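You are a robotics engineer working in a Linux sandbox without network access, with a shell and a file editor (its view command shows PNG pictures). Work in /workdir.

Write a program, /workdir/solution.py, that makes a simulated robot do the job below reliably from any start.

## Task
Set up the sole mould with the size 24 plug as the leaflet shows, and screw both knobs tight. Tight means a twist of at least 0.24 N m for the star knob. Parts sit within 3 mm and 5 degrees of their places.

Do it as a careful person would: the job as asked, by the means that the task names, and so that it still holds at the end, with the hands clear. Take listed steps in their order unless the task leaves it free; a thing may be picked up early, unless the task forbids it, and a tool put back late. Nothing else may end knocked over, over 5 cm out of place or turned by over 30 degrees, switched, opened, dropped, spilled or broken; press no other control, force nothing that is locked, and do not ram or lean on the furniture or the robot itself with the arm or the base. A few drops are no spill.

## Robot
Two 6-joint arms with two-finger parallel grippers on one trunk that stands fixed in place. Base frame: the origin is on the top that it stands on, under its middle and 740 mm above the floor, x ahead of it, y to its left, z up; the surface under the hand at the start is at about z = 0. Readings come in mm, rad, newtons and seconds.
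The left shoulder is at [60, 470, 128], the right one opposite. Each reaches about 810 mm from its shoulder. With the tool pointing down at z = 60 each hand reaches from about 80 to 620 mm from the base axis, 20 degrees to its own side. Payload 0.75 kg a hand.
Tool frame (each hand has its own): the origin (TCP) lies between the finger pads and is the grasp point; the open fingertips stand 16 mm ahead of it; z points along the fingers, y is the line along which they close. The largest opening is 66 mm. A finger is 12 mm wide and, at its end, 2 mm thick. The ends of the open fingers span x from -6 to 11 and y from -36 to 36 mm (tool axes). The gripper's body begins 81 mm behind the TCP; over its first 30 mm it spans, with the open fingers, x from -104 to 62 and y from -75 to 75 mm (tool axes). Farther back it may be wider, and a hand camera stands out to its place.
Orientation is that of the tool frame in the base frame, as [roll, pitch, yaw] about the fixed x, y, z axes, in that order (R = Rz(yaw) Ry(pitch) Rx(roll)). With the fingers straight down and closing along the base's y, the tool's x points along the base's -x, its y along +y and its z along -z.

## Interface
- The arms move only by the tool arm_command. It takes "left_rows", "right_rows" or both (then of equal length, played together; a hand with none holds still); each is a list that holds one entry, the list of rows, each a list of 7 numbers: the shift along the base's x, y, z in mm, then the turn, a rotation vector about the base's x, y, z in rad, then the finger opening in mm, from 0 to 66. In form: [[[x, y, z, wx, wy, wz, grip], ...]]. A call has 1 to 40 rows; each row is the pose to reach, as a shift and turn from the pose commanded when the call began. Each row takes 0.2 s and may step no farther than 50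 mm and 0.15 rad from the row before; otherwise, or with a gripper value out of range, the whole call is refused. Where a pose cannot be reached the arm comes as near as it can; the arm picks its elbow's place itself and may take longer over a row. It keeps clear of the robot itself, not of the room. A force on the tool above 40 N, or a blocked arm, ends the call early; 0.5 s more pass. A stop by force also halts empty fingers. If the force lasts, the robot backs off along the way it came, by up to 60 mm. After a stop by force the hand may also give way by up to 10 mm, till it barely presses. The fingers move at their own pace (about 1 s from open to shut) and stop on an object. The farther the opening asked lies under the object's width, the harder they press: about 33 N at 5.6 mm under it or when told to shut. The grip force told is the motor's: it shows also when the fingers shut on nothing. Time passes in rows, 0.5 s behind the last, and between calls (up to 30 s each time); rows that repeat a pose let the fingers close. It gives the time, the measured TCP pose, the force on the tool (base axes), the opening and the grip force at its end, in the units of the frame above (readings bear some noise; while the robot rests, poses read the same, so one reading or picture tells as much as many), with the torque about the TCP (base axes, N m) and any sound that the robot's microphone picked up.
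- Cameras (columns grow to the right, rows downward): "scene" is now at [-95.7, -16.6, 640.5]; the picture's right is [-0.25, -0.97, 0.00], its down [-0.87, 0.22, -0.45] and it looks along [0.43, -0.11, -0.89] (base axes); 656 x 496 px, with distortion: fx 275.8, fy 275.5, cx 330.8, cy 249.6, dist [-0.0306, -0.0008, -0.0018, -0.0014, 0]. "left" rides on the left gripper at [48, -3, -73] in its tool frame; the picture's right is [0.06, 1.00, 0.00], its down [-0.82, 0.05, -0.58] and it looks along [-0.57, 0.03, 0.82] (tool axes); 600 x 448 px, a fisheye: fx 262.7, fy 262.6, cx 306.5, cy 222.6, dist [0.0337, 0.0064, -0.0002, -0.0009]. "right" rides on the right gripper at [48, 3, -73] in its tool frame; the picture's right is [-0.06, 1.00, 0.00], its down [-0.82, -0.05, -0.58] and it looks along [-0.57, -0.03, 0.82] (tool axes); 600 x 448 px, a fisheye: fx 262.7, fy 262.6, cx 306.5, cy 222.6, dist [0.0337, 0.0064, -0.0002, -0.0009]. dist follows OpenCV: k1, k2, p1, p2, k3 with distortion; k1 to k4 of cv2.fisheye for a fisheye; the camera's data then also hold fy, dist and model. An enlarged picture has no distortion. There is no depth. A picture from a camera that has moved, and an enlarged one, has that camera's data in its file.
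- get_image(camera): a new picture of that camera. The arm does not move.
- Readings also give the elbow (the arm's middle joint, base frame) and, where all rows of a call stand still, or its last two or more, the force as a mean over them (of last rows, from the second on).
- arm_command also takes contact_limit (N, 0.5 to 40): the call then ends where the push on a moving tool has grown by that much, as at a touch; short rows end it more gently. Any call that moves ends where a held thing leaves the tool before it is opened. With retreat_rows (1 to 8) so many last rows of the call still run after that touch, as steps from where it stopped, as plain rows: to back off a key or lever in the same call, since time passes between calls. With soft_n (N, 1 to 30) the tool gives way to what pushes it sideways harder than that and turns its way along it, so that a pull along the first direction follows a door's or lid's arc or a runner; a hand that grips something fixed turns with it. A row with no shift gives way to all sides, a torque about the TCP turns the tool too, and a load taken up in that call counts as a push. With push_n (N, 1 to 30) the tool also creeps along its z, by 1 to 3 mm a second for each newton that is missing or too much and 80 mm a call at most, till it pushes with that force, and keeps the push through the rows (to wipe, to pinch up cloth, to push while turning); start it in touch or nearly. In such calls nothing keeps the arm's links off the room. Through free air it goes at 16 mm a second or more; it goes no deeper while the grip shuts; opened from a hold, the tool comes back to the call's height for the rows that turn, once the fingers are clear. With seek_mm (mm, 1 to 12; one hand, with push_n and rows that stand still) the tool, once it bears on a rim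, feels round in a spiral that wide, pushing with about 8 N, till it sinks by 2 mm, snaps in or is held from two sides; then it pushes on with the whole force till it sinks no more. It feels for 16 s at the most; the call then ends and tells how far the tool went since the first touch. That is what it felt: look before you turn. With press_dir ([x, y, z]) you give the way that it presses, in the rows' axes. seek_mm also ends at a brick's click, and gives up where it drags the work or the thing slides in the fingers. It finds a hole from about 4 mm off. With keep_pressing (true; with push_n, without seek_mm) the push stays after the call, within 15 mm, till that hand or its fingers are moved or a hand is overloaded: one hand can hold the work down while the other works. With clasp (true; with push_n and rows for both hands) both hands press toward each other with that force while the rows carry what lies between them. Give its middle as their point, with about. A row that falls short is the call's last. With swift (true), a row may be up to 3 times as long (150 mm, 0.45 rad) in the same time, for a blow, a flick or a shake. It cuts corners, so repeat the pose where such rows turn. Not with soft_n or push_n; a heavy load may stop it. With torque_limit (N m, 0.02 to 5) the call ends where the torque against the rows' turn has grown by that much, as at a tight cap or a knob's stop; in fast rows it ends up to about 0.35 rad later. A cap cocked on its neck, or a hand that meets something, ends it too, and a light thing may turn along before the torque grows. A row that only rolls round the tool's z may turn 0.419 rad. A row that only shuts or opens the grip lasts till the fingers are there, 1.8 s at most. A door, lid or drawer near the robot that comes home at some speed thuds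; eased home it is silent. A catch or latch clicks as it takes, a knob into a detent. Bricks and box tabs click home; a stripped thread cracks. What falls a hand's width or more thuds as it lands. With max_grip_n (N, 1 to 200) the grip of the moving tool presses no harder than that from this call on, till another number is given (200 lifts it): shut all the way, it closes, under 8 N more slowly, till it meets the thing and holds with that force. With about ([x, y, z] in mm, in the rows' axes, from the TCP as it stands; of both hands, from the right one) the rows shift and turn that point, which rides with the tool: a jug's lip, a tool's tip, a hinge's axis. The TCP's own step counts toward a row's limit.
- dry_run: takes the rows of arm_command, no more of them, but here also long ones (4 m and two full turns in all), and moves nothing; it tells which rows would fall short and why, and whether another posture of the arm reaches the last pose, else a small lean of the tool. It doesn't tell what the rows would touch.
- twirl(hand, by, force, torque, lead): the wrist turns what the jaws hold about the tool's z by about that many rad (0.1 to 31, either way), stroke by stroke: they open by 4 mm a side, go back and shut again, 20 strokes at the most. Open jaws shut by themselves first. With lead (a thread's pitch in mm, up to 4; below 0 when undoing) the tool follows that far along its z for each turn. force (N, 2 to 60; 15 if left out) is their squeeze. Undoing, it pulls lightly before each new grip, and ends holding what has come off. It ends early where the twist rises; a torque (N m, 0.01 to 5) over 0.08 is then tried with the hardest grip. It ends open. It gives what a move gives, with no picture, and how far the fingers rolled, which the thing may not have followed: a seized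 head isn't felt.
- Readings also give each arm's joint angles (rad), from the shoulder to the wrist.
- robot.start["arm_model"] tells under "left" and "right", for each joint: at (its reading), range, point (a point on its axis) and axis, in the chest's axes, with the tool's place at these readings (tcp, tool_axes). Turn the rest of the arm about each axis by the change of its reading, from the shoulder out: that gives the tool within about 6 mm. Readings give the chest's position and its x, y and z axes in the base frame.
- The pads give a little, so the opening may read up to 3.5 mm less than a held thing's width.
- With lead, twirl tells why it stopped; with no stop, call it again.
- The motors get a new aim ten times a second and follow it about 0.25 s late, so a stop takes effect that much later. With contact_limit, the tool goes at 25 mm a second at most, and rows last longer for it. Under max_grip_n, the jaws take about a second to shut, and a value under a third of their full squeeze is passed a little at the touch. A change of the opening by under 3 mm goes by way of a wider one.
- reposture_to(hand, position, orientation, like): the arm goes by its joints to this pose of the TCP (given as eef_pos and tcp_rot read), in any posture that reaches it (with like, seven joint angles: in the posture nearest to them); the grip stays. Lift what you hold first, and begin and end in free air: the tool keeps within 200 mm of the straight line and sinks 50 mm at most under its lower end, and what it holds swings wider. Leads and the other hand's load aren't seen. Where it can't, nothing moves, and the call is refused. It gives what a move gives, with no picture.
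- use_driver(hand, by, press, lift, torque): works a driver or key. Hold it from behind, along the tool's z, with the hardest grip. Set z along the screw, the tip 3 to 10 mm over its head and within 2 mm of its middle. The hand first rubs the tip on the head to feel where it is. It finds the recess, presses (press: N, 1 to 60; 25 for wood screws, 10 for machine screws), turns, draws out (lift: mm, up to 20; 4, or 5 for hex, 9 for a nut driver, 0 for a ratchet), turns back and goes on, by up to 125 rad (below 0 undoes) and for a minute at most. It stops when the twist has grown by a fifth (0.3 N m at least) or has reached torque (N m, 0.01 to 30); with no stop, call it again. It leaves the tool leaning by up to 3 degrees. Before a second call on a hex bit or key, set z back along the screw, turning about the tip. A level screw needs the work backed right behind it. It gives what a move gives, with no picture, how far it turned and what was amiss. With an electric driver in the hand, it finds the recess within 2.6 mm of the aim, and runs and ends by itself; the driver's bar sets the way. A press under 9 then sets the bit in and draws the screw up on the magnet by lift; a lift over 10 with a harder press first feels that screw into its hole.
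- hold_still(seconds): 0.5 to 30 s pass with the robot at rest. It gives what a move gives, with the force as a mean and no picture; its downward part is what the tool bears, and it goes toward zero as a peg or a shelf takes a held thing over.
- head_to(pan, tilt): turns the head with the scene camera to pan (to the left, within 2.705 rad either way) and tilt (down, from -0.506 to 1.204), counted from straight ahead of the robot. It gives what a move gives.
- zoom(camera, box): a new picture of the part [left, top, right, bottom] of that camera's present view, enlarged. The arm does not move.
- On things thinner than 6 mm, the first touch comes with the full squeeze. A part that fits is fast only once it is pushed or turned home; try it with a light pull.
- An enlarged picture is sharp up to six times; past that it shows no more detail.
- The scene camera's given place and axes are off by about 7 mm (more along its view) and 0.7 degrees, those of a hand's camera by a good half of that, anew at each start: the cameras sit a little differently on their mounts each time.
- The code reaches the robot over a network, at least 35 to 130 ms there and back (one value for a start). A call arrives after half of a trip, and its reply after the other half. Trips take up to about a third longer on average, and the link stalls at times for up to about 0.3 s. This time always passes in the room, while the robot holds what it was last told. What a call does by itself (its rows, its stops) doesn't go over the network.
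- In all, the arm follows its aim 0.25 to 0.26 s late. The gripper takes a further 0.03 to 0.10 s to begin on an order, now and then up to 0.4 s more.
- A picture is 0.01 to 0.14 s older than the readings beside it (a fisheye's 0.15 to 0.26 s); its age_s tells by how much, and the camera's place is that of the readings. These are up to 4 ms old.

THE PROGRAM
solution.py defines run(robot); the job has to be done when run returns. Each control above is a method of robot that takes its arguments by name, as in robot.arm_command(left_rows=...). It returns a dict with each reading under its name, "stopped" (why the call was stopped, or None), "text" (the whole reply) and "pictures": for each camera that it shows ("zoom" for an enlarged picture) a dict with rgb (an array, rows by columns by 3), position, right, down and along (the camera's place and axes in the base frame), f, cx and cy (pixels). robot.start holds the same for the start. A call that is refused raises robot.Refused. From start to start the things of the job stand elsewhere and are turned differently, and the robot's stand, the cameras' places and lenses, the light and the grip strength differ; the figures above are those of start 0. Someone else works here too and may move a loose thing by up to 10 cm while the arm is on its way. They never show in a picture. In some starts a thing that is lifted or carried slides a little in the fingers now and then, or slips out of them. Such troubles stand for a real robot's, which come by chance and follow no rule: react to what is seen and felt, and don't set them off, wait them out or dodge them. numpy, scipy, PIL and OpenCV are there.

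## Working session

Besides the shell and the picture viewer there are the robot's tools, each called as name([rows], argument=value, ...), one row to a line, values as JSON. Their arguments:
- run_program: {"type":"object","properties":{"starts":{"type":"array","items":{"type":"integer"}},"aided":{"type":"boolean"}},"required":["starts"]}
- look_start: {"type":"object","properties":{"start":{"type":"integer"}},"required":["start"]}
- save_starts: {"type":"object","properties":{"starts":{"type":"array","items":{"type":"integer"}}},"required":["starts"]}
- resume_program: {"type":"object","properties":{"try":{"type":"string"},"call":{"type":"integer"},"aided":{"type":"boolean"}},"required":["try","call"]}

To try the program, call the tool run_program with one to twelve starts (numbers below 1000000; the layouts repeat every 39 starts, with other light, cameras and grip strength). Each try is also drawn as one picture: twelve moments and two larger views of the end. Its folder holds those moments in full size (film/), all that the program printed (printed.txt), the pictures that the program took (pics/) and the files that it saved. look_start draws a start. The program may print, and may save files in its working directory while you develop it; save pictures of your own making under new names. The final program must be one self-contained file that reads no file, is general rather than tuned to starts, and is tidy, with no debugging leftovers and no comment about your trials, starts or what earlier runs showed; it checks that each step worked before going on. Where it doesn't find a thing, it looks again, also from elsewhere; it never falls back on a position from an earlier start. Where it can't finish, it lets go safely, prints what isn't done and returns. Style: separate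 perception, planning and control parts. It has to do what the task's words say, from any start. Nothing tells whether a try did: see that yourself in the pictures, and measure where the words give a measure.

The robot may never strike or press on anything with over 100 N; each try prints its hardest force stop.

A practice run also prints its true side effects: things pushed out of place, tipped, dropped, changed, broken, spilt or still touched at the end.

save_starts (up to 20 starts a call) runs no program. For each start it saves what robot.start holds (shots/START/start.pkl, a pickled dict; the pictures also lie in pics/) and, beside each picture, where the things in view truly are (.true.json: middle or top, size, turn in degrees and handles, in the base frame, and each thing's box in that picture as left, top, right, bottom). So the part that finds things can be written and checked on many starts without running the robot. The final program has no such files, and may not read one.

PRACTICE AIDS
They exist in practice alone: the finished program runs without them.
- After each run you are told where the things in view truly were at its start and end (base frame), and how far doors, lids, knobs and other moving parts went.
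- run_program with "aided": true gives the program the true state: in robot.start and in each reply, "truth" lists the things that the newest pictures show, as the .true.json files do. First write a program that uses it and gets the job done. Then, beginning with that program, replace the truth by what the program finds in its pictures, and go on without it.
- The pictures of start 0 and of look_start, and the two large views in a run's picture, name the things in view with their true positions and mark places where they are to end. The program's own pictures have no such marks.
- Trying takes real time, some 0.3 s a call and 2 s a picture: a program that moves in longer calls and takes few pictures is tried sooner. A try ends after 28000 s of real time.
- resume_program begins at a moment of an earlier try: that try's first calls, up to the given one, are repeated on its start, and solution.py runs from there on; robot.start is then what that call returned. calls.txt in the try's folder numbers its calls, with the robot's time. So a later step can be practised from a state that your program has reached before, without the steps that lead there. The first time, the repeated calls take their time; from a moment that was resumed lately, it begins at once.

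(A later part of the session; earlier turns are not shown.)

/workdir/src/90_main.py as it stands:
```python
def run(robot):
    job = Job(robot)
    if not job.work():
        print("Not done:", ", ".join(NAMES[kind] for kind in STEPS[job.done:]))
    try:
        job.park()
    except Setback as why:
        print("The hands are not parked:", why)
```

```bash
cd /workdir; cat src/40_scene.py src/45_eye.py
```

```text
# ---- The things on the table ----

SEARCH_CELLS = {"ring": 4, "top": 4, "mould": 4, "leaflet": 5, "heel": 3, "toe": 3, "waist": 2.5, "knob": 2.5,
                "plug": 2, "tin": 3}
COUNTS = {"knob": 2, "plug": 3}
TABLE_MIDDLE, TABLE_REACH = (320, 0), (420, 700)
LEGIBLE = 0.55
CAMERA_SPREAD = (7, 7, 10, 0.012, 0.012, 0.012)


def lying(shift, yaw):
    """The covariance of a thing that lies on the table."""
    return np.diag(np.square([shift, shift, 0.0, 0.0, 0.0, yaw]))


def overlaps(thing, other):
    """Whether the middle of one lies in the other, seen from above."""
    return any(prism.depth_at(carry(inverse(b.pose), a.place)) > 0 or norm((a.place - b.place)[:2]) < 14
               for a, b in ((thing, other), (other, thing)) for prism in b.shape[:2])


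class Sight(View):
    """What one camera sees from where it is now."""

    def __init__(self, robot, camera):
        self.robot, self.camera = robot, camera
        picture = Picture(robot.get_image(camera=camera)["pictures"][camera])
        mask_rim(picture)
        super().__init__([picture], picture.reported)

    def enlarge(self, place, radius, scale=1.0):
        """An enlarged picture of a ball, or None if that is out of view."""
        wide, middle = self.pictures[0], carry(inverse(self.pose), place)
        pixel = wide.pixels(middle)
        if not wide.shows(pixel):
            return None
        half = np.array([wide.size[0] / wide.size[1] if self.camera == "scene" else 1, 1])
        half = half * max(wide.size[1] / 12, radius * wide.focal[0] / (middle[2] if self.camera == "scene" else norm(middle)))
        half = np.minimum(half, wide.size / 2 - 1)
        pixel = np.clip(pixel, half, wide.size - half)
        box = [int(round(value)) for value in (*(pixel - half), *(pixel + half))]
        return Picture(self.robot.zoom(camera=self.camera, box=box)["pictures"]["zoom"], scale)

    def table_colour(self):
        pixels = plane_pixels(self, self.pictures[0], np.arange(60, 520, 10), np.arange(-450, 450, 10), 0)
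        colours = self.pictures[0].colours(pixels)[self.pictures[0].shows(pixels)]
        return np.median(colours[colours[:, 1] > 1.05 * colours[:, 0]], 0)


class Scene:
    """Where the things are."""

    def __init__(self, robot):
        self.robot = robot
        self.things = []
        self.body = [Thing("pole", frame())] + [
            Thing("foot", flat(*Kinematics(robot.start, side).shoulder[:2])) for side in SIDES]
        self.mount = self.sight = self.table = None

    def all(self, kind):
        return [thing for thing in self.things if thing.kind == kind]

    def besides(self, *things):
        return [thing for thing in self.things if thing not in things]

    @property
    def mould(self):
        return self.all("mould")[0]

    def overlook(self, pan=0.0, tilt=1.0):
        """Turns the head and takes the scene camera's view."""
        self.robot.head_to(pan=pan, tilt=tilt)
        self.robot.hold_still(seconds=0.5)
        sight = Sight(self.robot, "scene")
        if self.mount is None:
            sight.cov = np.diag(np.square(CAMERA_SPREAD))
        else:
            sight.pose = sight.pose @ self.mount
        return sight

    def survey(self, sight):
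        """Finds all things that are not in their seats yet; forgets those that are not where they were."""
        table, pictures = sight.table_colour(), []
        self.things = [thing for thing in self.things if thing.seated or thing.kind == "mould"]
        for kind, cell in SEARCH_CELLS.items():
            turns = (0, 0.8) if kind == "leaflet" else (0, np.pi)
            found = locate(sight, sight.pictures[0], kind, TABLE_MIDDLE, TABLE_REACH, cell, table, turns=turns)
            if kind == "leaflet":
                self.things += self.leaflet_among(sight, found, table)
            for _ in range(12):
                pose, score = next(found, (None, 0)) if len(self.all(kind)) < COUNTS.get(kind, 1) else (None, 0)
                if score < 0.7:
                    break
                rough = Thing(kind, pose)
                if any(overlaps(rough, other) for other in self.things + self.body):
                    continue
                picture = sight.enlarge(rough.place + 10 * UP, 1.05 * RADIUS[kind] + 15)
                thing = picture and self.examine(sight, picture, rough, table)
                if thing:
                    self.things.append(thing)
                    pictures.append(picture)
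        if self.mount is None and self.all("mould"):
            self.level(sight, pictures)
        self.sight, self.table = sight, table
        for kind in RESTS:
            if self.all("mould") and len(self.all(kind)) < COUNTS[kind]:
                self.search_fallen(sight, kind)

    def surface(self, point):
        """The height of what lies around a point, or of the table."""
        around = point + grid([-8, 0, 8], [-8, 0, 8], [0])
        return max([0.0] + [thing.place[2] + prism.top for thing in self.things if thing.kind in (*SEATS, "mould")
                            for prism in thing.shape[:2 if thing.kind == "mould" else 1] if thing.kind != "plug"
                            and prism.depth_at(carry(inverse(thing.pose), around)).max() > 0])

    @property
    def hole(self):
        """The pose of a plug in the waist insert."""
        return frame(self.mould.pose[:3, :3], carry(self.all("waist")[0].pose, (*PLUG_IN_WAIST, 0)))

    def patches(self, sight, kind):
        """Yields the points at which the scene camera sees the colour of a plug or knob that is not known yet."""
        picture, height = sight.pictures[0], middle_of(kind)[2]
        xs, ys = (centre + np.arange(-reach, reach, 3.0) for centre, reach in zip(TABLE_MIDDLE, TABLE_REACH))
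        tint = tints_of(sight, picture, kind, self.table, self.things)[0].astype(np.float32)
        tint = cv2.remap(tint, plane_pixels(sight, picture, xs, ys, height).astype(np.float32), None, cv2.INTER_LINEAR)
        tint = cv2.GaussianBlur(tint, (0, 0), RADIUS[kind] / 6)
        while tint.max() > 0.25:
            row, column = np.unravel_index(tint.argmax(), tint.shape)
            cv2.circle(tint, (int(column), int(row)), int(RADIUS[kind] / 1.5), 0, -1)
            point = np.array([xs[column], ys[row], height])
            ray = point + np.outer(np.arange(70, -1, -1), (sight.place - point) / (sight.place[2] - height))
            hidden = any(prism.hides(carry(inverse(other.pose), [point]), carry(inverse(other.pose), sight.place), 5)[0]
                         for other in self.all("leaflet") + self.all("tin") for prism in other.shape)
            on_table = self.surface(point) or self.bare(point + grid([-25, 25], [-25, 0, 25], [0])) > 0.2
            if on_table and not hidden:
                yield next(step for step in ray if step[2] < self.surface(step) + height + 0.5)

    def search_fallen(self, sight, kind):
        """Looks for plugs or knobs that lie on their side, on their head or on other things."""
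        for _, point in zip(range(6), self.patches(sight, kind)):
            if len(self.all(kind)) == COUNTS[kind]:
                break
            if kind == "plug" and any(waist.seated for waist in self.all("waist")) and norm(
                    np.cross(self.hole[:3, 3] + 15 * UP - point, unit(point - sight.place))) < 8:
                self.things.append(Thing(kind, self.hole))
                self.things[-1].aloft, self.things[-1].size = True, 0.0
                continue
            picture = sight.enlarge(point, 40, 0.6)
            thing = picture and self.identify(View([picture], sight.pose), kind, point, self.things)
            self.things += [thing] if thing else []

    def identify(self, view, kind, middle, others):
        """The plug or knob near a point of an enlarged picture, whichever way it lies; None if there is none."""
        score, thing = match_rests(view, kind, middle, self.surface(middle), self.table, others)
        if score < 1.1:
            return None
        if kind == "plug":
            # Its ends look alike but for the digits: suppose that the end in view bears them, then check.
            for _ in range(2):
                facing = carry(inverse(thing.pose), view.place)[2] > middle_of(kind)[2]
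                DEBUG and facing and log("  face", max(read_plug(view, view.pictures[0], thing).values())[0])
                if not facing or max(read_plug(view, view.pictures[0], thing).values())[0] < LEGIBLE:
                    base, thing.rest = thing.pose @ inverse(resting(kind, thing.rest)), np.pi - thing.rest
                    thing.pose = base @ flat(0, 0, np.pi) @ resting(kind, thing.rest)
                if facing:
                    break
            thing.size = 0.0
            if not thing.rest:
                self.read_size(view, view.pictures[0], thing)
        return thing

    def search_aloft(self, sight, kind):
        """Looks for an insert or a plate on the mould and on the plates that lie about."""
        finds = []
        for base in [thing for thing in self.things if thing.kind in LARGE and not thing.seated]:
            level = max(thing.place[2] + thing.shape[0].top for thing in self.things
                        if thing is base or (thing.seated and thing.kind in LARGE and base.kind == "mould"))
            picture = sight.enlarge(base.place + level * UP, RADIUS[base.kind] + 20 + 60 * (kind in LARGE))
            if picture:
                reach = 70 if kind in LARGE else RADIUS[base.kind]
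                found = locate(sight, picture, kind, base.place, reach, SEARCH_CELLS[kind] / 2, self.table, level)
                for _, (pose, score) in zip(range(3), found):
                    flips = (0, np.pi) if kind in LARGE else (0,)
                    finds += [(score, *self.pin_down(sight, picture, kind, pose @ flat(0, 0, flip))) for flip in flips]
        DEBUG and log("aloft", kind, [(round(a, 2), round(b, 2), c.place.round()) for a, b, c in finds])
        finds = [(score + share, thing) for score, share, thing in finds if score > 0.55 and share > 0.5
                 and all(norm((thing.place - other.place)[:2]) > 12 for other in self.all(kind))]
        if finds:
            self.things.append(max(finds, key=lambda find: find[0])[1])
            self.things[-1].aloft = True

    def pin_down(self, sight, picture, kind, pose):
        """Fits a thing that may lie higher or lower than it seems; returns the share of edges met and the thing."""
        ray = unit(pose[:3, 3] - sight.place)
        doubt = np.diag(np.square([1.5, 1.5, 1.5] + [0.03 if kind in LARGE else 0.08] * 2 + [0.04]))
        doubt[:3, :3] += 7 ** 2 * np.outer(ray, ray)
        thing, view = Thing(kind, pose, doubt), View([picture], sight.pose)
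        fit([view], [thing], reaches=(5, 4, 3, 2, 1.5))
        thing.cov = doubt
        return support([view], [thing])[0], thing

    def bare(self, points, sight=None):
        """The share of the points where a sight, or else the last survey, shows nothing but the table."""
        sight = sight or self.sight
        pixels = sight.pictures[0].pixels(carry(inverse(sight.pose), points))[None]
        return np.mean(likeness(sight.pictures[0].colours(pixels), "table", self.table) > 0.3)

    def disturbed(self, sight):
        """Whether the table shows where a loose thing should be."""
        for thing in self.things:
            if thing.kind in SEATS or thing.kind == "knob":
                prism = thing.shape[0]
                points = grid(*[np.linspace(-1, 1, 21) * RADIUS[thing.kind]] * 2, [prism.top])
                points = carry(thing.pose, points[prism.depth_at(points) > 3])
                if not thing.seated and (thing.rest or self.bare(points, sight) > 0.3):
                    DEBUG and log("disturbed", thing.kind, self.bare(points, sight))
                    return True
        return False

    def leaflet_among(self, sight, found, table):
        """Of the strips that may be its foot, takes the one with paper above it and the table before it."""
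        picture, across = sight.pictures[0], np.linspace(-200, 200, 30)
        paper = np.stack([np.c_[np.full(30, 0.57 * z - 12), across, np.full(30, z)] for z in range(10, 260, 10)])
        ground = np.stack([np.c_[np.full(30, x), across, np.zeros(30)] for x in range(-60, -20, 10)])

        def share(pose, points, kind):
            pixels = picture.pixels(carry(inverse(sight.pose) @ pose, points))
            return np.mean(likeness(picture.colours(pixels), kind, table) * picture.shows(pixels))

        def merit(candidate):
            return candidate[1] + share(candidate[0], paper, "leaflet") + share(candidate[0], ground, "table")

        candidates = [candidate for _, candidate in zip(range(8), found)]
        return [Thing("leaflet", pose) for pose, _ in sorted(candidates, key=merit)[-1:]]

    def examine(self, sight, picture, rough, table):
        """Looks closely at a find; returns the thing if it is what it seemed."""
        kind, results = rough.kind, []
        cell = max(0.6, RADIUS[kind] / 60)
        pose, score = next(locate(sight, picture, kind, rough.place, 10, cell, table), (None, 0))
        if score < 0.6:
            return None
        for flip in (0, np.pi) if kind in LARGE else (0,):
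            view = View([picture], sight.pose, sight.cov)
            thing = Thing(kind, pose @ flat(0, 0, flip), lying(10, 0.1))
            fit([view], [thing], self.things, reaches=(8, 6, 4, 3, 2, 1.5) if kind in LARGE else (3, 2, 1.5))
            results.append((support([view], [thing], self.things)[0], view, thing))
        share, view, thing = max(results, key=lambda result: result[0])
        DEBUG and log(kind, round(score, 2), np.round([r[0] for r in results], 2))
        if share < (0.8 if kind in RESTS else 0.62 if kind in LARGE else 0.5):
            return None
        if kind in LARGE:
            sight.pose, sight.cov = view.pose, view.cov
        return thing if kind != "plug" or self.read_size(view, picture, thing) else None

    @staticmethod
    def read_size(view, picture, plug):
        """Tells whether a plug's digits are legible.

        Notes by how much the wanted size fits them better than any other, and turns the plug's pose to them.
        """
        matches = read_plug(view, picture, plug)
        DEBUG and log({k: (round(float(a), 2), round(float(np.degrees(wrapped(b))), 1)) for k, (a, b) in matches.items()})
        match, angle = matches.pop(WANTED_SIZE)
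        rival = max(matches.values())[0]
        plug.size = match - max(rival, LEGIBLE)
        if plug.size > -0.05:
            plug.pose = plug.pose @ flat(0, 0, angle)
        return max(match, rival) > LEGIBLE + 0.1

    def level(self, sight, pictures):
        """Fits the scene camera and all things together, which makes the table level."""
        view = View(pictures, sight.pose, CAMERA_SPREAD)
        view.expected = sight.pictures[0].reported
        for thing in self.things:
            thing.cov = lying(20, 0.1)
        fit([view], self.besides(*self.all("leaflet")), self.all("leaflet"), reaches=(6, 4, 3, 2, 1.5, 1.5))
        sight.pose, sight.cov = view.pose, np.zeros((6, 6))
        self.mount = inverse(sight.pictures[0].reported) @ view.pose


# ---- The hands' cameras ----

def tool_reading(reply, side):
    return frame(Rotation.from_euler("xyz", reply[side + "_tcp_rot"]).as_matrix(), reply[side + "_eef_pos"])


def measure(view, thing, others=()):
    """Searches a thing's pose within its covariance, or wider; returns the share of its edges that were met."""
    before, cov, tries = thing.pose, thing.cov, []
    for widen in (1, 2.5, 5):
        thing.pose, thing.cov = before, cov * widen ** 2
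        align(thing, view, [thing], others)
        fit([view], [thing], others, reaches=(3, 2, 2, 1.5, 1.5))
        tries.append((support([view], [thing], others)[0], thing.pose))
        if tries[-1][0] > 0.66:
            break
    share, pose = max(tries, key=lambda result: result[0] + 0.05 * (result is tries[0]))
    thing.pose = pose if share > 0.45 else before
    return share


def refind(view, thing, others):
    """Searches more widely for a part that may have been nudged; returns the share of its edges, if it is clear."""
    trial = Thing(thing.kind, thing.pose, lying(1.5, 0.03))
    trial.shape = thing.shape
    share = measure(view, trial, [other for other in others if other is not thing])
    DEBUG and log("  refind", thing.kind, round(share, 2), (difference(trial.pose, thing.pose) * [1, 1, 1, 57, 57, 57]).round(1))
    if share < 0.8:
        return 0.0
    thing.pose = trial.pose
    return share


class Eye:
    """A hand's camera: tells where the hand, what it holds and the things around it truly are."""

    def __init__(self, robot, side, calibration):
        self.robot, self.side, self.calibration = robot, side, calibration
        self.nominal = inverse(tool_reading(robot.start, side)) @ Picture(robot.start["pictures"][side]).reported
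        self.mount = None

    def find_mount(self, opening):
        """Measures the camera's place against the open fingers; tells whether their edges were clear."""
        sight = Sight(self.robot, self.side)
        sight.pose = self.nominal
        picture = sight.enlarge(np.array([2.5, 0, 8]), 50)
        mount, share = find_mount([picture], self.nominal, opening)
        DEBUG and log("mount", self.side, round(share, 2), difference(mount, self.nominal)[:3].round(1))
        if share > 0.6:
            self.mount = mount
        return share > 0.6

    def take(self, joints, opening, focus=None):
        """Pictures from where the calibration puts the camera; focus is a ball to enlarge."""
        sight = Sight(self.robot, self.side)
        sight.joints = joints
        sight.pose = self.calibration.pose(joints) @ self.mount
        sight.pictures += [picture for picture in [focus and sight.enlarge(*focus, 0.4)] if picture]
        for picture in sight.pictures:
            mask_fingers(picture, self.mount, opening)
        return sight

    def measure_held(self, sight, held):
        """Refines the pose of a held thing in the tool's frame, and hides it from further use of the pictures."""
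        share = measure(View(sight.pictures, self.mount), held)
        for picture in sight.pictures:
            for prism in held.shape:
                picture.leave_out(silhouette(picture, self.mount, held.pose, prism))
        return share

    def settle(self, sight, things, others=()):
        """Finds the camera's true pose from the things in view, and moves those a little that may have shifted.

        Returns for each thing the share of its edges that were met; nothing if the view made no sense.
        """
        poses, covs, known = [thing.pose for thing in things], [thing.cov for thing in things], self.calibration.cov
        for widen in (1, 1, 3, 8):
            self.calibration.cov = known if widen == 1 else known + np.diag((0.03 * widen * Calibration.SPREAD) ** 2)
            prior = moved_by(self.calibration.believe(sight.joints), self.mount)
            sight.pose, sight.cov = prior.pose, prior.cov
            align(sight, sight, things, others, widen=1.3)
            fit([sight], things, others, reaches=(4, 3, 2, 2, 1.5, 1.5))
            shares = {thing: support([sight], [thing], [*things, *others]) for thing in things}
            met = sum(count for share, count in shares.values() if share > 0.55)
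            shown = sum(count for _, count in shares.values())
            DEBUG and log("  settle", widen, (difference(sight.pose, prior.pose) * [1, 1, 1, 57, 57, 57]).round(1),
                            " ".join("%s %.2f/%d" % (t.kind, s, c) for t, (s, c) in shares.items() if c > 15))
            sound = met >= max(30, 0.4 * shown)
            for thing, pose, cov in zip(things, poses, covs):
                if not sound or shares[thing][0] < 0.55:
                    thing.pose, thing.cov = pose, cov
            if sound:
                self.calibration.learn(sight.joints, moved_by(sight, inverse(self.mount)))
                for thing, (share, count) in shares.items():
                    if share < 0.7 and count > 40 and thing.kind in GRIPS and thing.kind not in LARGE:
                        shares[thing] = max(share, refind(View(sight.pictures, sight.pose), thing, [*things, *others])), count
                return {thing: share if count >= 12 else 0.0 for thing, (share, count) in shares.items()}
            if shown < 30:
                break
        self.calibration.cov = known
        sight.pose = self.calibration.pose(sight.joints) @ self.mount
        return {}
```

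```bash
cd /workdir; cat src/30_camera.py src/33_search.py
```

```text
# ======================================================================================================
# Perception
# ======================================================================================================

class Picture:
    """One picture with its lens. Points are given in the camera's frame."""

    def __init__(self, data, scale=1.0):
        self.rgb = cv2.resize(np.ascontiguousarray(data["rgb"][..., :3]), None, None, scale, scale, cv2.INTER_AREA)
        self.size = np.array(self.rgb.shape[1::-1])
        self.focal = np.array([data["f"], data.get("fy", data["f"])]) * scale
        self.centre = (np.array([data["cx"], data["cy"]]) + 0.5) * scale - 0.5
        self.model, self.dist = data.get("model"), data.get("dist")
        axes = Rotation.from_matrix(np.array([data["right"], data["down"], data["along"]], float).T)
        self.reported = frame(axes.as_matrix(), data["position"])
        self.smooth = cv2.GaussianBlur(self.rgb.astype(np.float32), (0, 0), 0.7)
        self.usable = np.zeros(self.rgb.shape[:2], np.uint8)
        self.usable[3:-3, 3:-3] = 1

    def pixels(self, points):
        x, y, z = np.moveaxis(np.asarray(points, float), -1, 0)
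        k = self.dist
        if self.model == "fisheye":
            radius = np.hypot(x, y) + 1e-9
            angle = np.minimum(np.arctan2(radius, z), 1.7)
            scale = angle * np.polyval([k[3], k[2], k[1], k[0], 1], angle ** 2) / radius
            u, v = x * scale, y * scale
        else:
            u, v = x / np.maximum(z, 1e-3), y / np.maximum(z, 1e-3)
            if k is not None:
                r2 = np.minimum(u * u + v * v, 4.0)
                scale = np.polyval([k[4], k[1], k[0], 1], r2)
                u, v = (u * scale + 2 * k[2] * u * v + k[3] * (r2 + 2 * u * u),
                        v * scale + 2 * k[3] * u * v + k[2] * (r2 + 2 * v * v))
        return np.stack([u, v], -1) * self.focal + self.centre

    def gradient(self, points):
        """The pixels' derivative by the points, n x 2 x 3."""
        here = self.pixels(points)
        return np.stack([(self.pixels(points + step) - here) * 100 for step in np.eye(3) / 100], -1)

    def shows(self, pixels):
        cell = np.clip(np.rint(pixels), 0, self.size - 1).astype(int)
        return self.usable[cell[..., 1], cell[..., 0]] > 0

    def leave_out(self, cover):
        self.usable[cv2.dilate(cover, np.ones((7, 7), np.uint8)) > 0] = 0

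    def colours(self, pixels):
        pixels = np.asarray(pixels, np.float32)
        return cv2.remap(self.smooth, pixels[..., 0], pixels[..., 1], cv2.INTER_LINEAR,
                         borderMode=cv2.BORDER_REPLICATE)

    def contrast(self, pixels, normals, offsets):
        """The strength of an edge at each offset along each normal, against the brightness there."""
        line = pixels[:, None] + normals[:, None] * offsets[None, :, None]
        across, along = normals[:, None] * 0.7, np.c_[-normals[:, 1], normals[:, 0]][:, None]
        ahead = sum(self.colours(line + across + k * along) for k in (-1, 0, 1)) / 3
        behind = sum(self.colours(line - across + k * along) for k in (-1, 0, 1)) / 3
        step = norm(ahead - behind)
        return step, step / (40 + (ahead + behind).mean(-1) / 2)


class Belief:
    """A pose and its covariance, in the terms of nudged(). A search leaves the former pose in expected."""

    def __init__(self, pose, spread):
        self.pose = pose
        self.cov = np.diag(np.square(spread)) if np.ndim(spread) == 1 else spread
        self.expected = None

    @property
    def place(self):
        return self.pose[:3, 3]


class Thing(Belief):
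    def __init__(self, kind, pose, spread=np.zeros(6)):
        super().__init__(pose, spread)
        self.kind, self.shape = kind, SHAPES[kind]
        self.seated = self.tight = self.aloft = False
        self.rest, self.size = 0.0, None

    @property
    def middle(self):
        return carry(self.pose, middle_of(self.kind))

    def free_spin(self, spread):
        """Allows for a turn about its own axis."""
        self.cov[3:, 3:] += spread ** 2 * np.outer(self.pose[:3, 2], self.pose[:3, 2])

    def unspin(self, reference):
        """Moves the turn about its own axis, by which it differs from a pose, from its pose into its shape."""
        spin = flat(0, 0, yaw_of(inverse(reference) @ self.pose))
        self.pose = self.pose @ inverse(spin)
        self.shape = [Prism(prism.loops[0][0] @ spin[:2, :2].T, prism.bottom, prism.top, edges=prism.loops[0][2])
                      for prism in self.shape]


class View(Belief):
    """The pictures that one camera took from one pose."""

    def __init__(self, pictures, pose, spread=np.zeros(6)):
        super().__init__(pose, spread)
        self.pictures = pictures


class Trace:
    """The edge points of one thing that one picture should show."""

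    def __init__(self, view, picture, thing, others):
        self.view, self.picture, self.thing = view, picture, thing
        eye = carry(inverse(thing.pose), view.place)
        spacing = max(4 * norm(eye) / picture.focal[0], 3.0 if thing.kind in LARGE else 1.2)
        rows = np.concatenate([prism.edge_points(eye, spacing) for prism in thing.shape])
        rows = rows[picture.shows(picture.pixels(carry(inverse(view.pose) @ thing.pose, rows[:, :3])))]
        for prism in thing.shape:
            own = abs(prism.depth_at(rows[:, :3])) < 0.5
            rows = rows[~np.where(own, prism.hides(rows[:, :3], eye, -0.6), prism.hides(rows[:, :3], eye, 0.7))]
        for other in others:
            if other is not thing and len(rows) and may_cover(other, thing, view.place):
                back = inverse(other.pose)
                for prism in other.shape:
                    rows = rows[~prism.hides(carry(back @ thing.pose, rows[:, :3]), carry(back, view.place), 0.7)]
        self.points, self.directions, self.weights = rows[:, :3], rows[:, 3:6], rows[:, 6]

    def project(self):
        """Sets the points' pixels, their edges' normals and the pixels' derivatives by the two poses."""
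        world = carry(self.thing.pose, self.points)
        axes = self.view.pose[:3, :3]
        local = (world - self.view.place) @ axes
        self.pixels = self.picture.pixels(local)
        slope = self.picture.gradient(local) @ axes.T
        along = unit(np.einsum("nij,nj->ni", slope, self.directions @ self.thing.pose[:3, :3].T))
        self.normals = np.c_[along[:, 1], -along[:, 0]]
        self.by_thing = np.concatenate([slope, np.cross((world - self.thing.place)[:, None], slope)], -1)
        self.by_view = -np.concatenate([slope, np.cross((world - self.view.place)[:, None], slope)], -1)

    def match(self, reach):
        """Finds for each point the most likely edge within reach pixels; returns its offset and weight."""
        offsets = np.arange(-np.ceil(reach) - 1, np.ceil(reach) + 1.1, 0.5)
        step, strength = self.picture.contrast(self.pixels, self.normals, offsets)
        peak = np.zeros(step.shape, bool)
        peak[:, 1:-1] = (step[:, 1:-1] >= step[:, :-2]) & (step[:, 1:-1] > step[:, 2:])
        merit = peak * np.sqrt(np.minimum(strength, 0.5)) * np.exp(-0.7 * (offsets / reach) ** 2)
        rows, best = np.arange(len(step)), np.clip(merit.argmax(1), 1, len(offsets) - 2)
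        before, at, after = step[rows, best - 1], step[rows, best], step[rows, best + 1]
        offset = offsets[best] + np.clip(0.25 * (before - after) / np.minimum(before - 2 * at + after, -1e-6), -1, 1)
        return offset, peak[rows, best] * np.clip((strength[rows, best] - 0.03) / 0.1, 0, 1)


def may_cover(other, thing, eye):
    sight = unit(thing.place - eye)
    return norm(np.cross(other.place - eye, sight)) < RADIUS[other.kind] + RADIUS[thing.kind] + 40


def may_show(view, picture, thing):
    middle = carry(inverse(view.pose), thing.place)
    radius = RADIUS[thing.kind] + 20
    if thing.kind == "leaflet" or middle[2] < -radius or (picture.model == "fisheye" and norm(middle) > 420 + radius):
        return False
    pixel = picture.pixels(middle)
    return middle[2] < 2 * radius or np.all(
        abs(pixel - picture.size / 2) < picture.size / 2 + 2 * radius * picture.focal / middle[2])


def silhouette(picture, camera, pose, prism):
    """The pixels that a prism covers."""
    cover = np.zeros_like(picture.usable)
    slices = []
    for height in np.linspace(prism.bottom, prism.top, 8):
        loops = [np.c_[loop[::2], np.full(len(loop[::2]), height)] for loop, _, _ in prism.loops]
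        loops = [picture.pixels(carry(inverse(camera) @ pose, loop)) for loop in loops]
        slices.append([np.rint(np.clip(loop, -9000, 9000)).astype(np.int32) for loop in loops])
        cv2.fillPoly(cover, slices[-1], 1)
    if prism.radius < 20:
        cv2.fillConvexPoly(cover, cv2.convexHull(np.concatenate([loops[0] for loops in slices])), 1)
    return cover


def traces_of(views, things, others):
    traces = [Trace(view, picture, thing, others) for view in views for picture in view.pictures
              for thing in things if may_show(view, picture, thing)]
    traces = [trace for trace in traces if len(trace.points) >= 6]
    for trace in traces:
        trace.project()
    return traces


def fit(views, things, others=(), reaches=(6, 4, 3, 2, 1.5, 1.5)):
    """Moves the views and things, as far as their covariances allow, till the edges meet the pictures."""
    free = [item for item in list(views) + list(things) if item.cov.any()]
    slot = {id(item): slice(6 * k, 6 * k + 6) for k, item in enumerate(free)}
    priors = [(item.pose if item.expected is None else item.expected,
               np.linalg.inv(item.cov + np.diag([1e-6] * 3 + [1e-10] * 3))) for item in free]
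    for round_, reach in enumerate(reaches):
        if round_ % 3 == 0:
            traces = traces_of(views, things, list(things) + list(others))
        matrix, vector = np.zeros((6 * len(free),) * 2), np.zeros(6 * len(free))
        for item, (pose, information) in zip(free, priors):
            at = slot[id(item)]
            matrix[at, at] = information
            vector[at] = information @ difference(pose, item.pose)
        for trace in traces:
            trace.project()
            offset, weight = trace.match(reach)
            # Neighbouring points share their errors, so a long trace counts for less per point.
            weight = weight * trace.weights / (1 + (offset / (0.4 * reach)) ** 2) / (0.3 + len(offset) / 200)
            parts = [(slot[id(item)], np.einsum("ni,nij->nj", trace.normals, slope))
                     for item, slope in ((trace.view, trace.by_view), (trace.thing, trace.by_thing))
                     if id(item) in slot]
            for at, rows in parts:
                vector[at] += rows.T @ (weight * offset)
                for other, columns in parts:
                    matrix[at, other] += rows.T @ (weight[:, None] * columns)
        cov = np.linalg.inv(matrix)
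        for item in free:
            item.pose = nudged(item.pose, (cov @ vector)[slot[id(item)]])
    for item in free:
        item.cov, item.expected = cov[slot[id(item)], slot[id(item)]], None


def support(views, things, others=()):
    """The share of the things' visible edge points that lie on an edge, and how many are visible."""
    hits = total = count = 0
    for trace in traces_of(views, things, list(things) + list(others)):
        offset, weight = trace.match(2.0)
        hits += np.sum(trace.weights * weight * np.exp(-(offset / 1.5) ** 2))
        total += trace.weights.sum()
        count += len(offset)
    return hits / max(total, 1), count


def sweep(traces, slopes, steps, reach=60):
    """Scores each row of steps by how well the traces meet edges when moved along their slopes."""
    offsets = np.arange(-reach, reach + 1.0)
    score = np.zeros(len(steps))
    total = 0
    for trace, slope in zip(traces, slopes):
        stride = max(1, len(trace.points) // 150)
        pixels, normals, weights = trace.pixels[::stride], trace.normals[::stride], trace.weights[::stride]
        strength = np.clip((trace.picture.contrast(pixels, normals, offsets)[1] - 0.03) / 0.15, 0, 1)
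        strength = cv2.GaussianBlur(strength, (5, 1), 1.0)
        across = np.einsum("ni,nij->nj", normals, slope[::stride]) @ steps.T
        cell = np.clip(np.rint(across).astype(int) + reach, 0, 2 * reach)
        score += weights @ np.take_along_axis(strength, cell, 1)
        total += weights.sum()
    return score / max(total, 1)


def grid(*axes):
    return np.stack(np.meshgrid(*axes, indexing="ij"), -1).reshape(-1, len(axes))


# ---- Searching ----

RANDOM = np.random.default_rng(0)


def edge_field(colours):
    """Each pixel's edge as a vector at twice the angle of its normal, of length one where the edge is clear."""
    dx, dy = cv2.Sobel(colours, cv2.CV_32F, 1, 0) / 8, cv2.Sobel(colours, cv2.CV_32F, 0, 1) / 8
    field = np.dstack([(dx * dx - dy * dy).sum(-1), 2 * (dx * dy).sum(-1)])
    size = norm(field)
    strength = np.clip((np.sqrt(size) / (40 + colours.mean(-1)) - 0.015) / 0.07, 0, 1)
    return field * (strength / (size + 1e-6))[..., None]


def doubled(normals):
    x, y = np.moveaxis(normals, -1, 0)
    return np.stack([x * x - y * y, 2 * x * y], -1)


def align(item, view, things, others=(), widen=1.0):
    """Tries many poses of the view or of one thing, spread by its covariance, and moves it to the best."""
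    picture = view.pictures[0]
    field = edge_field(picture.smooth) * picture.usable[..., None]
    item.expected = item.pose
    for cov in (item.cov * widen ** 2, item.cov * widen ** 2 / 16):
        traces = traces_of([View([picture], view.pose)], things, list(things) + list(others))
        if not traces:
            return
        pixels, normals, weights, slopes = (
            np.concatenate([getattr(trace, name) for trace in traces])
            for name in ("pixels", "normals", "weights", "by_view" if item is view else "by_thing"))
        chosen = RANDOM.choice(len(pixels), min(len(pixels), 200), replace=False)
        pixels, slopes = pixels[chosen], slopes[chosen].reshape(-1, 6)
        wanted = doubled(normals[chosen]) * weights[chosen, None] / weights[chosen].sum()
        information = np.linalg.inv(cov + np.diag([1e-4] * 3 + [1e-8] * 3))
        leverage = slopes.T @ slopes / len(chosen)
        stray = np.sqrt(np.trace(leverage @ cov))
        steps = RANDOM.multivariate_normal(np.zeros(6), cov * 1.3, int(np.clip(20 * stray ** 2, 500, 20000)))
        for blur in np.geomspace(np.clip(stray / 8, 1, 5), 0.8, 4):
            blurred = cv2.GaussianBlur(field, (0, 0), blur)
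            at = (pixels + (steps @ slopes.T).reshape(len(steps), -1, 2)).astype(np.float32)
            score = cv2.remap(blurred, at, None, cv2.INTER_LINEAR).reshape(len(steps), -1) @ wanted.ravel()
            score -= 0.003 * np.sum(steps @ information * steps, 1)
            best = steps[np.argsort(-score)[:len(steps) // 40]]
            scatter = np.linalg.inv(4 * information + 4 * leverage / blur ** 2)
            steps = np.r_[best, np.repeat(best, 19, 0)
                          + RANDOM.multivariate_normal(np.zeros(6), scatter, 19 * len(best))]
        item.pose = nudged(item.pose, best[0])


HUES = {"heel": (27, 14), "toe": (212, 20), "plug": (50, 18), "knob": (0, 14)}
TABLE_TINT = np.array([0.78, 1.0, 0.92])


def likeness(colours, kind, table):
    """How well the colours suit a kind of thing, from 0 to 1, in the light that gives the table its colour."""
    colours = (colours * TABLE_TINT / table).astype(np.float32)
    hue, saturation, value = np.moveaxis(cv2.cvtColor(colours, cv2.COLOR_RGB2HSV), -1, 0)
    if kind in HUES:
        middle, width = HUES[kind]
        return np.clip(2.5 - 2 * abs(wrapped(hue - middle, 360)) / width, 0, 1) * np.clip(saturation / 0.1 - 1.5, 0, 1)
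    green = (colours[..., 1] - (colours[..., 0] + colours[..., 2]) / 2) / (value + 0.02)
    if kind == "table":
        return np.clip(green / 0.04 - 1, 0, 1) * np.clip(value / 0.1 - 3, 0, 1) * (abs(hue - 155) < 50)
    darkest = {"leaflet": 1.25, "waist": 0.8}.get(kind, 0.3)
    return np.clip(2.4 - green / 0.05, 0, 1) * np.clip(4 - saturation / 0.1, 0, 1) * np.clip((value - darkest) / 0.2, 0, 1)


def template(prism, yaw, cell, half):
    """The outline's edges and, as a third layer, its inside against the ground around it."""
    steps = cell * np.arange(-half, half + 1)
    depth = prism.depth_at(np.dstack(np.meshgrid(steps, steps)) @ about_z(yaw)[:2, :2])
    band = np.exp(-0.5 * (depth / (0.7 * cell)) ** 2)
    edges = doubled(unit(np.dstack(np.gradient(depth)[::-1]))) * band[..., None] / band.sum()
    inside, around = depth > 1, (depth < -2) & (depth > -9)
    return np.dstack([edges, 0.6 * (inside / inside.sum() - around / around.sum())]).astype(np.float32)


def plane_pixels(view, picture, xs, ys, height):
    points = np.dstack([*np.meshgrid(xs, ys), np.full((len(ys), len(xs)), height)])
    return picture.pixels(carry(inverse(view.pose), points))


def locate(view, picture, kind, middle, reach, cell, table=None, level=0.0, turns=(0, np.pi), apart=25.0):
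    """Yields poses of an upright thing within reach of middle and within a range of turns, the best first."""
    prism = SHAPES[kind][0]
    half = int((prism.radius + 9) / cell)
    xs, ys = (centre + cell * np.arange(-count - half, count + half + 1)
              for centre, count in zip(middle, (np.broadcast_to(reach, 2) / cell).astype(int)))
    pixels = plane_pixels(view, picture, xs, ys, level + prism.top)
    colours = picture.colours(pixels)
    layers = np.dstack([edge_field(colours), 0 * colours[..., 0] if table is None else likeness(colours, kind, table)])
    layers = (layers * picture.shows(pixels)[..., None]).astype(np.float32)
    span = min(turns[1], PERIOD.get(kind, 2 * np.pi) / 2)
    yaws = turns[0] + np.linspace(-span, span, int(np.ceil(span * prism.radius / cell)) + 1)
    best, which = np.full((len(ys) - 2 * half, len(xs) - 2 * half), -1, np.float32), 0
    for k, yaw in enumerate(yaws):
        score = cv2.matchTemplate(layers, template(prism, yaw, cell, half), cv2.TM_CCORR)
        best, which = np.maximum(best, score), np.where(score > best, k, which)
    while best.max() > 0.15:
        row, column = np.unravel_index(best.argmax(), best.shape)
        yield flat(xs[column + half], ys[row + half], yaws[which[row, column]], level), float(best.max())
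        cv2.circle(best, (int(column), int(row)), int(apart / cell), 0, -1)


PAINTS = {"plug": ("plug",), "knob": ("knob", "plug")}


def paint_match(view, picture, thing, tints):
    """How well a plug or knob covers the patches of its colours, from 0 to 1."""
    labels = np.full(picture.usable.shape, -1)
    eye = carry(inverse(thing.pose), view.place)
    for k, prism in sorted(enumerate(thing.shape), key=lambda pair: -abs(eye[2] - (pair[1].top + pair[1].bottom) / 2)):
        labels[silhouette(picture, view.pose, thing.pose, prism) > 0] = k
    labels[picture.usable == 0] = -1
    common = sum(tint[labels == k].sum() for k, tint in enumerate(tints))
    return common / (np.sum(labels >= 0) + sum(tint.sum() for tint in tints) - common + 1)


def tints_of(view, picture, kind, table, others):
    """Where the picture shows the colours of a plug or knob, apart from other things that have them too."""
    free = picture.usable.copy()
    for other in others:
        if other.kind in ("plug", "knob", "heel", "tin") and may_show(view, picture, other):
            for prism in other.shape:
                free[cv2.dilate(silhouette(picture, view.pose, other.pose, prism), None) > 0] = 0
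    return [likeness(picture.smooth, paint, table) * free for paint in PAINTS[kind]]


def match_rests(view, kind, middle, level, table, others):
    """Tries all ways that a plug or knob may lie near a point of an enlarged picture.

    Returns the best score, up to 2, and the thing lying that way.
    """
    picture, results = view.pictures[0], []
    tints = tints_of(view, picture, kind, table, others)
    rows, columns = np.indices(picture.usable.shape)
    pixel, reach = picture.pixels(carry(inverse(view.pose), middle)), picture.focal[0] / norm(middle - view.place)
    for _ in range(4):
        near = np.hypot(columns - pixel[0], rows - pixel[1]) < 1.6 * RADIUS[kind] * reach
        weights = sum(tints) * near + 1e-9 * near
        pixel = np.array([np.sum(columns * weights), np.sum(rows * weights)]) / max(weights.sum(), 1e-9)
    ray = view.pose[:3, :3] @ np.r_[(pixel - picture.centre) / picture.focal, 1]

    def match(thing):
        align(thing, view, [thing], others)
        fit([view], [thing], others, reaches=(4, 3, 2, 1.5))
        return support([view], [thing], others)[0] + paint_match(view, picture, thing, [tint * near for tint in tints])

    def match_spins(knob):
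        start, tries = knob.pose, []
        for spin in (-0.35, 0.0, 0.35):
            knob.pose = start @ flat(0, 0, spin)
            knob.cov = np.diag(np.square([1.0, 1.0, 0.7 + 3 * knob.aloft, 0.04, 0.04, 0.06]))
            knob.free_spin(0.15)
            tries.append((match(knob), knob.pose))
        score, knob.pose = max(tries, key=lambda result: result[0])
        knob.unspin(start)
        return score

    for rest in RESTS[kind]:
        on_side = np.sin(rest) > 0.1
        period = PERIOD[kind] if not on_side else np.pi if kind == "plug" else 2 * np.pi
        height = level + carry(resting(kind, rest), middle_of(kind))[2]
        x, y, _ = view.place + ray * (height - view.place[2]) / ray[2]
        for heading in np.arange(0, max(period, 0.1) - 0.01, np.pi / 6):
            thing = Thing(kind, flat(x, y, heading, level) @ resting(kind, rest))
            thing.rest, thing.aloft = rest, level > 3
            thing.cov = lying(2.0, 0.2) + thing.aloft * np.diag(np.square([2, 2, 5, 0.1, 0.1, 0]))
            score = match(thing)
            if on_side and kind == "knob" and score > 0.9:
                score = match_spins(thing)
            results.append((score, thing))
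    DEBUG and log("  rests", kind, [(round(float(s), 2), round(t.rest, 1), round(np.degrees(np.arctan2(t.pose[1, 2], t.pose[0, 2])))) for s, t in sorted(results, key=lambda r: -r[0])[:5]])
    return max(results, key=lambda result: result[0])


def read_plug(view, picture, plug):
    """How well the plug's top matches each size's digits, and by how much these are turned on it."""
    steps = np.arange(-8.6, 8.61, 0.2)
    face = np.dstack([*np.meshgrid(steps, steps), np.full((len(steps),) * 2, plug.shape[0].top)])
    light = np.log(10 + picture.colours(picture.pixels(carry(inverse(view.pose) @ plug.pose, face)))[..., :2].mean(-1))
    ink = cv2.morphologyEx(light, cv2.MORPH_BLACKHAT, cv2.getStructuringElement(cv2.MORPH_ELLIPSE, (13, 13)))
    ink = np.minimum(ink, np.percentile(ink, 95)) * (norm(face[..., :2]) < 7.2)

    def match(size, angle):
        stamp = np.zeros((71, 71), np.uint8)
        strokes = [np.rint((np.array(DIGITS[digit]) @ about_z(angle)[:2, :2].T * 5 + 35) * 16).astype(np.int32)
                   for digit in divmod(size, 10)]
        cv2.polylines(stamp, strokes, False, 255, 3, cv2.LINE_AA, 4)
        stamp = cv2.GaussianBlur(stamp.astype(np.float32), (0, 0), 1.3)
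        return cv2.matchTemplate(ink, stamp, cv2.TM_CCOEFF_NORMED).max()

    results = {}
    for size in PLUG_SIZES:
        rough = max((match(size, angle), angle) for angle in np.radians(np.arange(0, 360, 4)))[1]
        angles = np.radians(np.arange(-7, 8))
        matches = [match(size, rough + angle) for angle in angles]
        curve = np.polyfit(angles, matches, 2)
        results[size] = max(matches), rough + np.clip(-curve[1] / (2 * min(curve[0], -1e-6)), -0.07, 0.07)
    return results
```

```bash
cd /workdir; cat src/35_fingers.py src/38_calibration.py; cat src/80_job.py src/90_main.py | tail -c +29001
```

```text
# ---- The fingers as the hand's camera sees them, in the tool's frame; y counts outward from the pad. ----

FINGER_EDGES = [((7.35, -0.05, 16.0), (-2.3, -0.1, 16.0)),
                ((-2.3, -0.1, 16.0), (-20.65, 5.0, -35.0)),
                ((7.35, 2.0, 16.0), (13.1, 13.9, -12.0))]
FINGER_HULLS = [[(7.4, 0, 16), (-2.3, 0, 16), (7.4, 2, 16), (15, 18, -21), (-28, 7, -56), (-28, 10, -81),
                 (12, 30, -40), (5, 12, -81)],
                [(13, 18, -19), (17, 20, -36), (17, 43, -36), (24, 45, -50), (26, 43, -70), (-20, 45, -81),
                 (0, 45, -30), (-22, 14, -81), (25, 25, -70)]]


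def finger_points(points, opening, side):
    points = np.array(points, float)
    points[..., 1] = side * (points[..., 1] + opening / 2)
    return points


class FingerOutline:
    """Stands in for a prism: the straight edges that outline both fingertips."""

    def __init__(self, opening):
        rows = []
        for side in (-1, 1):
            for start, end in finger_points(FINGER_EDGES, opening, side):
                share = np.linspace(0.12, 0.9, 24)[:, None]
                rows.append(np.c_[start + share * (end - start), np.tile([*unit(end - start), 1.0], (24, 1))])
        self.rows = np.concatenate(rows)

    def edge_points(self, eye, spacing):
        return self.rows

    def depth_at(self, points):
        return np.zeros(len(points))

    def hides(self, points, eye, margin):
        return np.zeros(len(points), bool)


def mask_rim(picture):
    """Leaves out the dark corners of a fisheye picture."""
    if picture.model == "fisheye":
        columns, rows = np.meshgrid(np.arange(picture.size[0]), np.arange(picture.size[1]))
        picture.usable[np.hypot(columns - picture.centre[0], rows - picture.centre[1]) > 1.1 * picture.focal[0]] = 0


def mask_fingers(picture, mount, opening):
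    cover = np.zeros_like(picture.usable)
    for side in (-1, 1):
        for hull in FINGER_HULLS:
            corners = carry(inverse(mount), finger_points(hull, opening, side))
            corners = corners[:, None, None] + np.linspace(0, 1, 7)[:, None] * (corners - corners[:, None])[:, :, None]
            corners = corners.reshape(-1, 3)
            pixels = picture.pixels(corners[corners[:, 2] > (-99 if picture.model == "fisheye" else 8)])
            cv2.fillConvexPoly(cover, cv2.convexHull(np.rint(pixels).astype(np.int32)), 1)
    picture.leave_out(cover)


def find_mount(pictures, nominal, opening):
    """Where the camera truly sits in the tool's frame, from the fingertips in its pictures."""
    fingers = Thing("plug", frame())
    fingers.shape = [FingerOutline(opening)]
    axes = nominal[:3, :3]
    spread = np.zeros((6, 6))
    spread[:3, :3] = axes @ np.diag([4.0, 4.0, 8.0]) ** 2 @ axes.T
    spread[3:, 3:] = np.eye(3) * 0.005 ** 2
    view = View(pictures, nominal, spread)
    for size in (1.0, 0.3):
        traces = traces_of([view], [fingers], ())
        steps = size * grid(np.arange(-9, 9.1, 0.6), np.arange(-9, 9.1, 0.6), np.arange(-15, 15.1, 1.0)) @ axes.T
        score = sweep(traces, [trace.by_view[..., :3] for trace in traces], steps, reach=90)
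        view.pose = shifted(view.pose, steps[score.argmax()])
    fit([view], [fingers])
    return view.pose, support([view], [fingers])[0]


# ---- Where the hands truly are ----

class Calibration:
    """Learns from the hand camera's sightings how the true tool pose differs from the one that is read.

    The unknowns: an offset for each joint, the sag of shoulder, elbow and wrist, the place and turn of
    the arm's foot, the lengths of the links, and a small shift and turn of the tool.
    """

    SPREAD = np.array([0.02, 0.015, 0.02, 0.06, 0.06, 0.05] + [0.015, 0.015, 0.01] + [10, 10, 1.5, 0.003, 0.003, 0.015]
                      + [1.5, 1.5, 1.5, 1.5] + [0.7, 0.3, 0.7, 0.005, 0.005, 0.005])
    PLAY = np.array([0.0015, 0.001, 0.0015, 0.003, 0.003, 0.004])

    def __init__(self, arm):
        self.arm = arm
        self.values = np.zeros(len(self.SPREAD))
        self.cov = np.diag(self.SPREAD ** 2)
        self.seen_at, self.remainder = np.zeros(6), np.zeros(6)

    def model(self, joints):
        """The true tool pose, its derivative by the unknowns and that by the joints."""
        pose, points, axes = self.arm.chain(joints)
        masses = ((points[1] + points[2]) / 2, (points[2] + points[3]) / 2, points[3] + 100 * pose[:3, 2])
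        loads = [sum(axes[k] @ np.cross(mass - points[k], -UP) for mass in masses[first:]) / scale
                 for k, first, scale in ((1, 0, 1000), (2, 1, 450), (4, 2, 100))]
        sag = np.eye(6)[:, [1, 2, 4]] * loads
        pose, points, axes = self.arm.chain(joints + self.values[:6] + sag @ self.values[6:9])
        by_joints = np.r_[np.cross(axes, pose[:3, 3] - points).T, axes.T]
        foot = np.eye(6)
        foot[:3, 3:] = np.cross(np.eye(3), pose[:3, 3] - self.arm.shoulder).T
        links = np.zeros((6, 4))
        links[:3] = np.array([unit(points[2] - points[1]), axes[3], axes[1], pose[:3, 2]]).T
        rigid = np.c_[foot, links, np.kron(np.eye(2), pose[:3, :3])]
        return nudged(pose, rigid @ self.values[9:]), np.c_[by_joints, by_joints @ sag, rigid], by_joints

    def pose(self, joints):
        """The true tool pose; near the last sighting it holds what the model could not explain there."""
        return nudged(self.model(joints)[0], np.exp(-np.sum((joints - self.seen_at) ** 2) / 0.2) * self.remainder)

    def rough_joints(self, pose):
        return self.arm.joints(shifted(pose, -self.values[9:12])) - self.values[:6]

    def believe(self, joints):
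        pose, slope, by_joints = self.model(joints)
        return Belief(pose, slope @ self.cov @ slope.T + (by_joints * self.PLAY ** 2) @ by_joints.T)

    def learn(self, joints, seen):
        """Takes in what a picture made of believe(joints)."""
        before = self.believe(joints)
        gain = self.cov @ self.model(joints)[1].T @ np.linalg.inv(before.cov)
        self.values = self.values + gain @ difference(seen.pose, before.pose)
        self.cov = self.cov - gain @ (before.cov - seen.cov) @ gain.T + np.diag((0.015 * self.SPREAD) ** 2)
        self.seen_at, self.remainder = joints, difference(seen.pose, self.model(joints)[0])


def moved_by(belief, offset):
    """The belief about a frame that rides on the given one."""
    pose = belief.pose @ offset
    lever = np.eye(6)
    lever[:3, 3:] = np.cross(np.eye(3), pose[:3, 3] - belief.place).T
    return Belief(pose, lever @ belief.cov @ lever.T)
```

```bash
cd /workdir; for r in runs/04[3-8]_start*; do echo "== $r $(grep -c . $r/log.txt)"; grep -h "Setback\|Not done\|While" $r/log.txt | cut -c1-90 | head -12; done; ls runs | tail -40 | tr '\n' ' '
```

```text
== runs/043_start13 9
== runs/044_start16 136
== runs/045_start16 54
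== runs/046_start16 52
== runs/047_start14 14
== runs/048_start21 453
 117 Setback: the toe insert is not where it was
 151 Setback: the left arm was stopped: stopped in row 6 (left hand): the held thing left 
== runs/048_start22 549
 118 Setback: the toe insert is not where it was
 274 Setback: the right arm was stopped: stopped in row 7 (right hand): the held thing lef
 687 Setback: the top plate does not sit in its place
== runs/048_start23 430
 462 Setback: the top plate does not sit in its place
 492 Setback: the star knob is not where it was
== runs/048_start25 485
  37 Setback: the heel insert is not where it was
  91 Setback: the left arm was stopped: stopped in row 7 (left hand): the held thing left 
 570 Setback: the star knob has slipped
== runs/048_start26 467
 498 Setback: the top plate does not sit in its place
== runs/048_start27 475
  40 Setback: the heel insert is not where it was
 488 Setback: the right arm was stopped: stopped in row 7 (right hand): the held thing lef
== runs/048_start28 124
  95 Setback: the toe insert is out of reach
 112 Setback: the toe insert is out of reach
 129 Setback: the toe insert is out of reach
 146 Setback: the toe insert is out of reach
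 163 Setback: the toe insert is out of reach
 180 Setback: the toe insert is out of reach
 180 Not done: toe insert, waist insert, size 24 plug, ring plate, top plate, star knob, s
== runs/048_start29 450
 189 Setback: the left arm was stopped: stopped in row 9 (left hand): the held thing left 
 243 Setback: the right arm was stopped: stopped in row 12 (right hand): the held thing le
== runs/048_start30 384
 297 Setback: the left arm was stopped: stopped in row 16 (left hand): the held thing left
== runs/048_start31 239
 109 Setback: the left arm was stopped: stopped in row 7 (left hand): the held thing left 
 150 Setback: the fingers do not get down to the toe insert
 196 Setback: the left arm was stopped: stopped in row 4 (left hand): the force on the too
 243 Setback: the left arm was stopped: stopped in row 15 (left hand): the force on the to
 303 Setback: the fingers do not get down to the toe insert
 320 Setback: the toe insert is out of reach
 320 Not done: toe insert, waist insert, size 24 plug, ring plate, top plate, star knob, s
== runs/048_start32 104
  52 Setback: the left arm was stopped: stopped in row 17 (left hand): the held thing left
  70 Setback: the heel insert is out of reach
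  84 Setback: the heel insert is out of reach
  98 Setback: the heel insert is out of reach
 112 Setback: the heel insert is out of reach
 126 Setback: the heel insert is out of reach
 126 Not done: heel insert, toe insert, waist insert, size 24 plug, ring plate, top plate,
== runs/048_start33 413
035_start2 035_start3 035_start5 035_start6 035_start7 035_start8 035_start9 036_start5 037_start3 038_start3 039_start10 039_start12 039_start13 039_start14 039_start15 039_start16 039_start17 039_start18 039_start19 039_start20 040_start16 041_start16 042_start13 043_start13 044_start16 045_start16 046_start16 047_start14 048_start21 048_start22 048_start23 048_start25 048_start26 048_start27 048_start28 048_start29 048_start30 048_start31 048_start32 048_start33 
```

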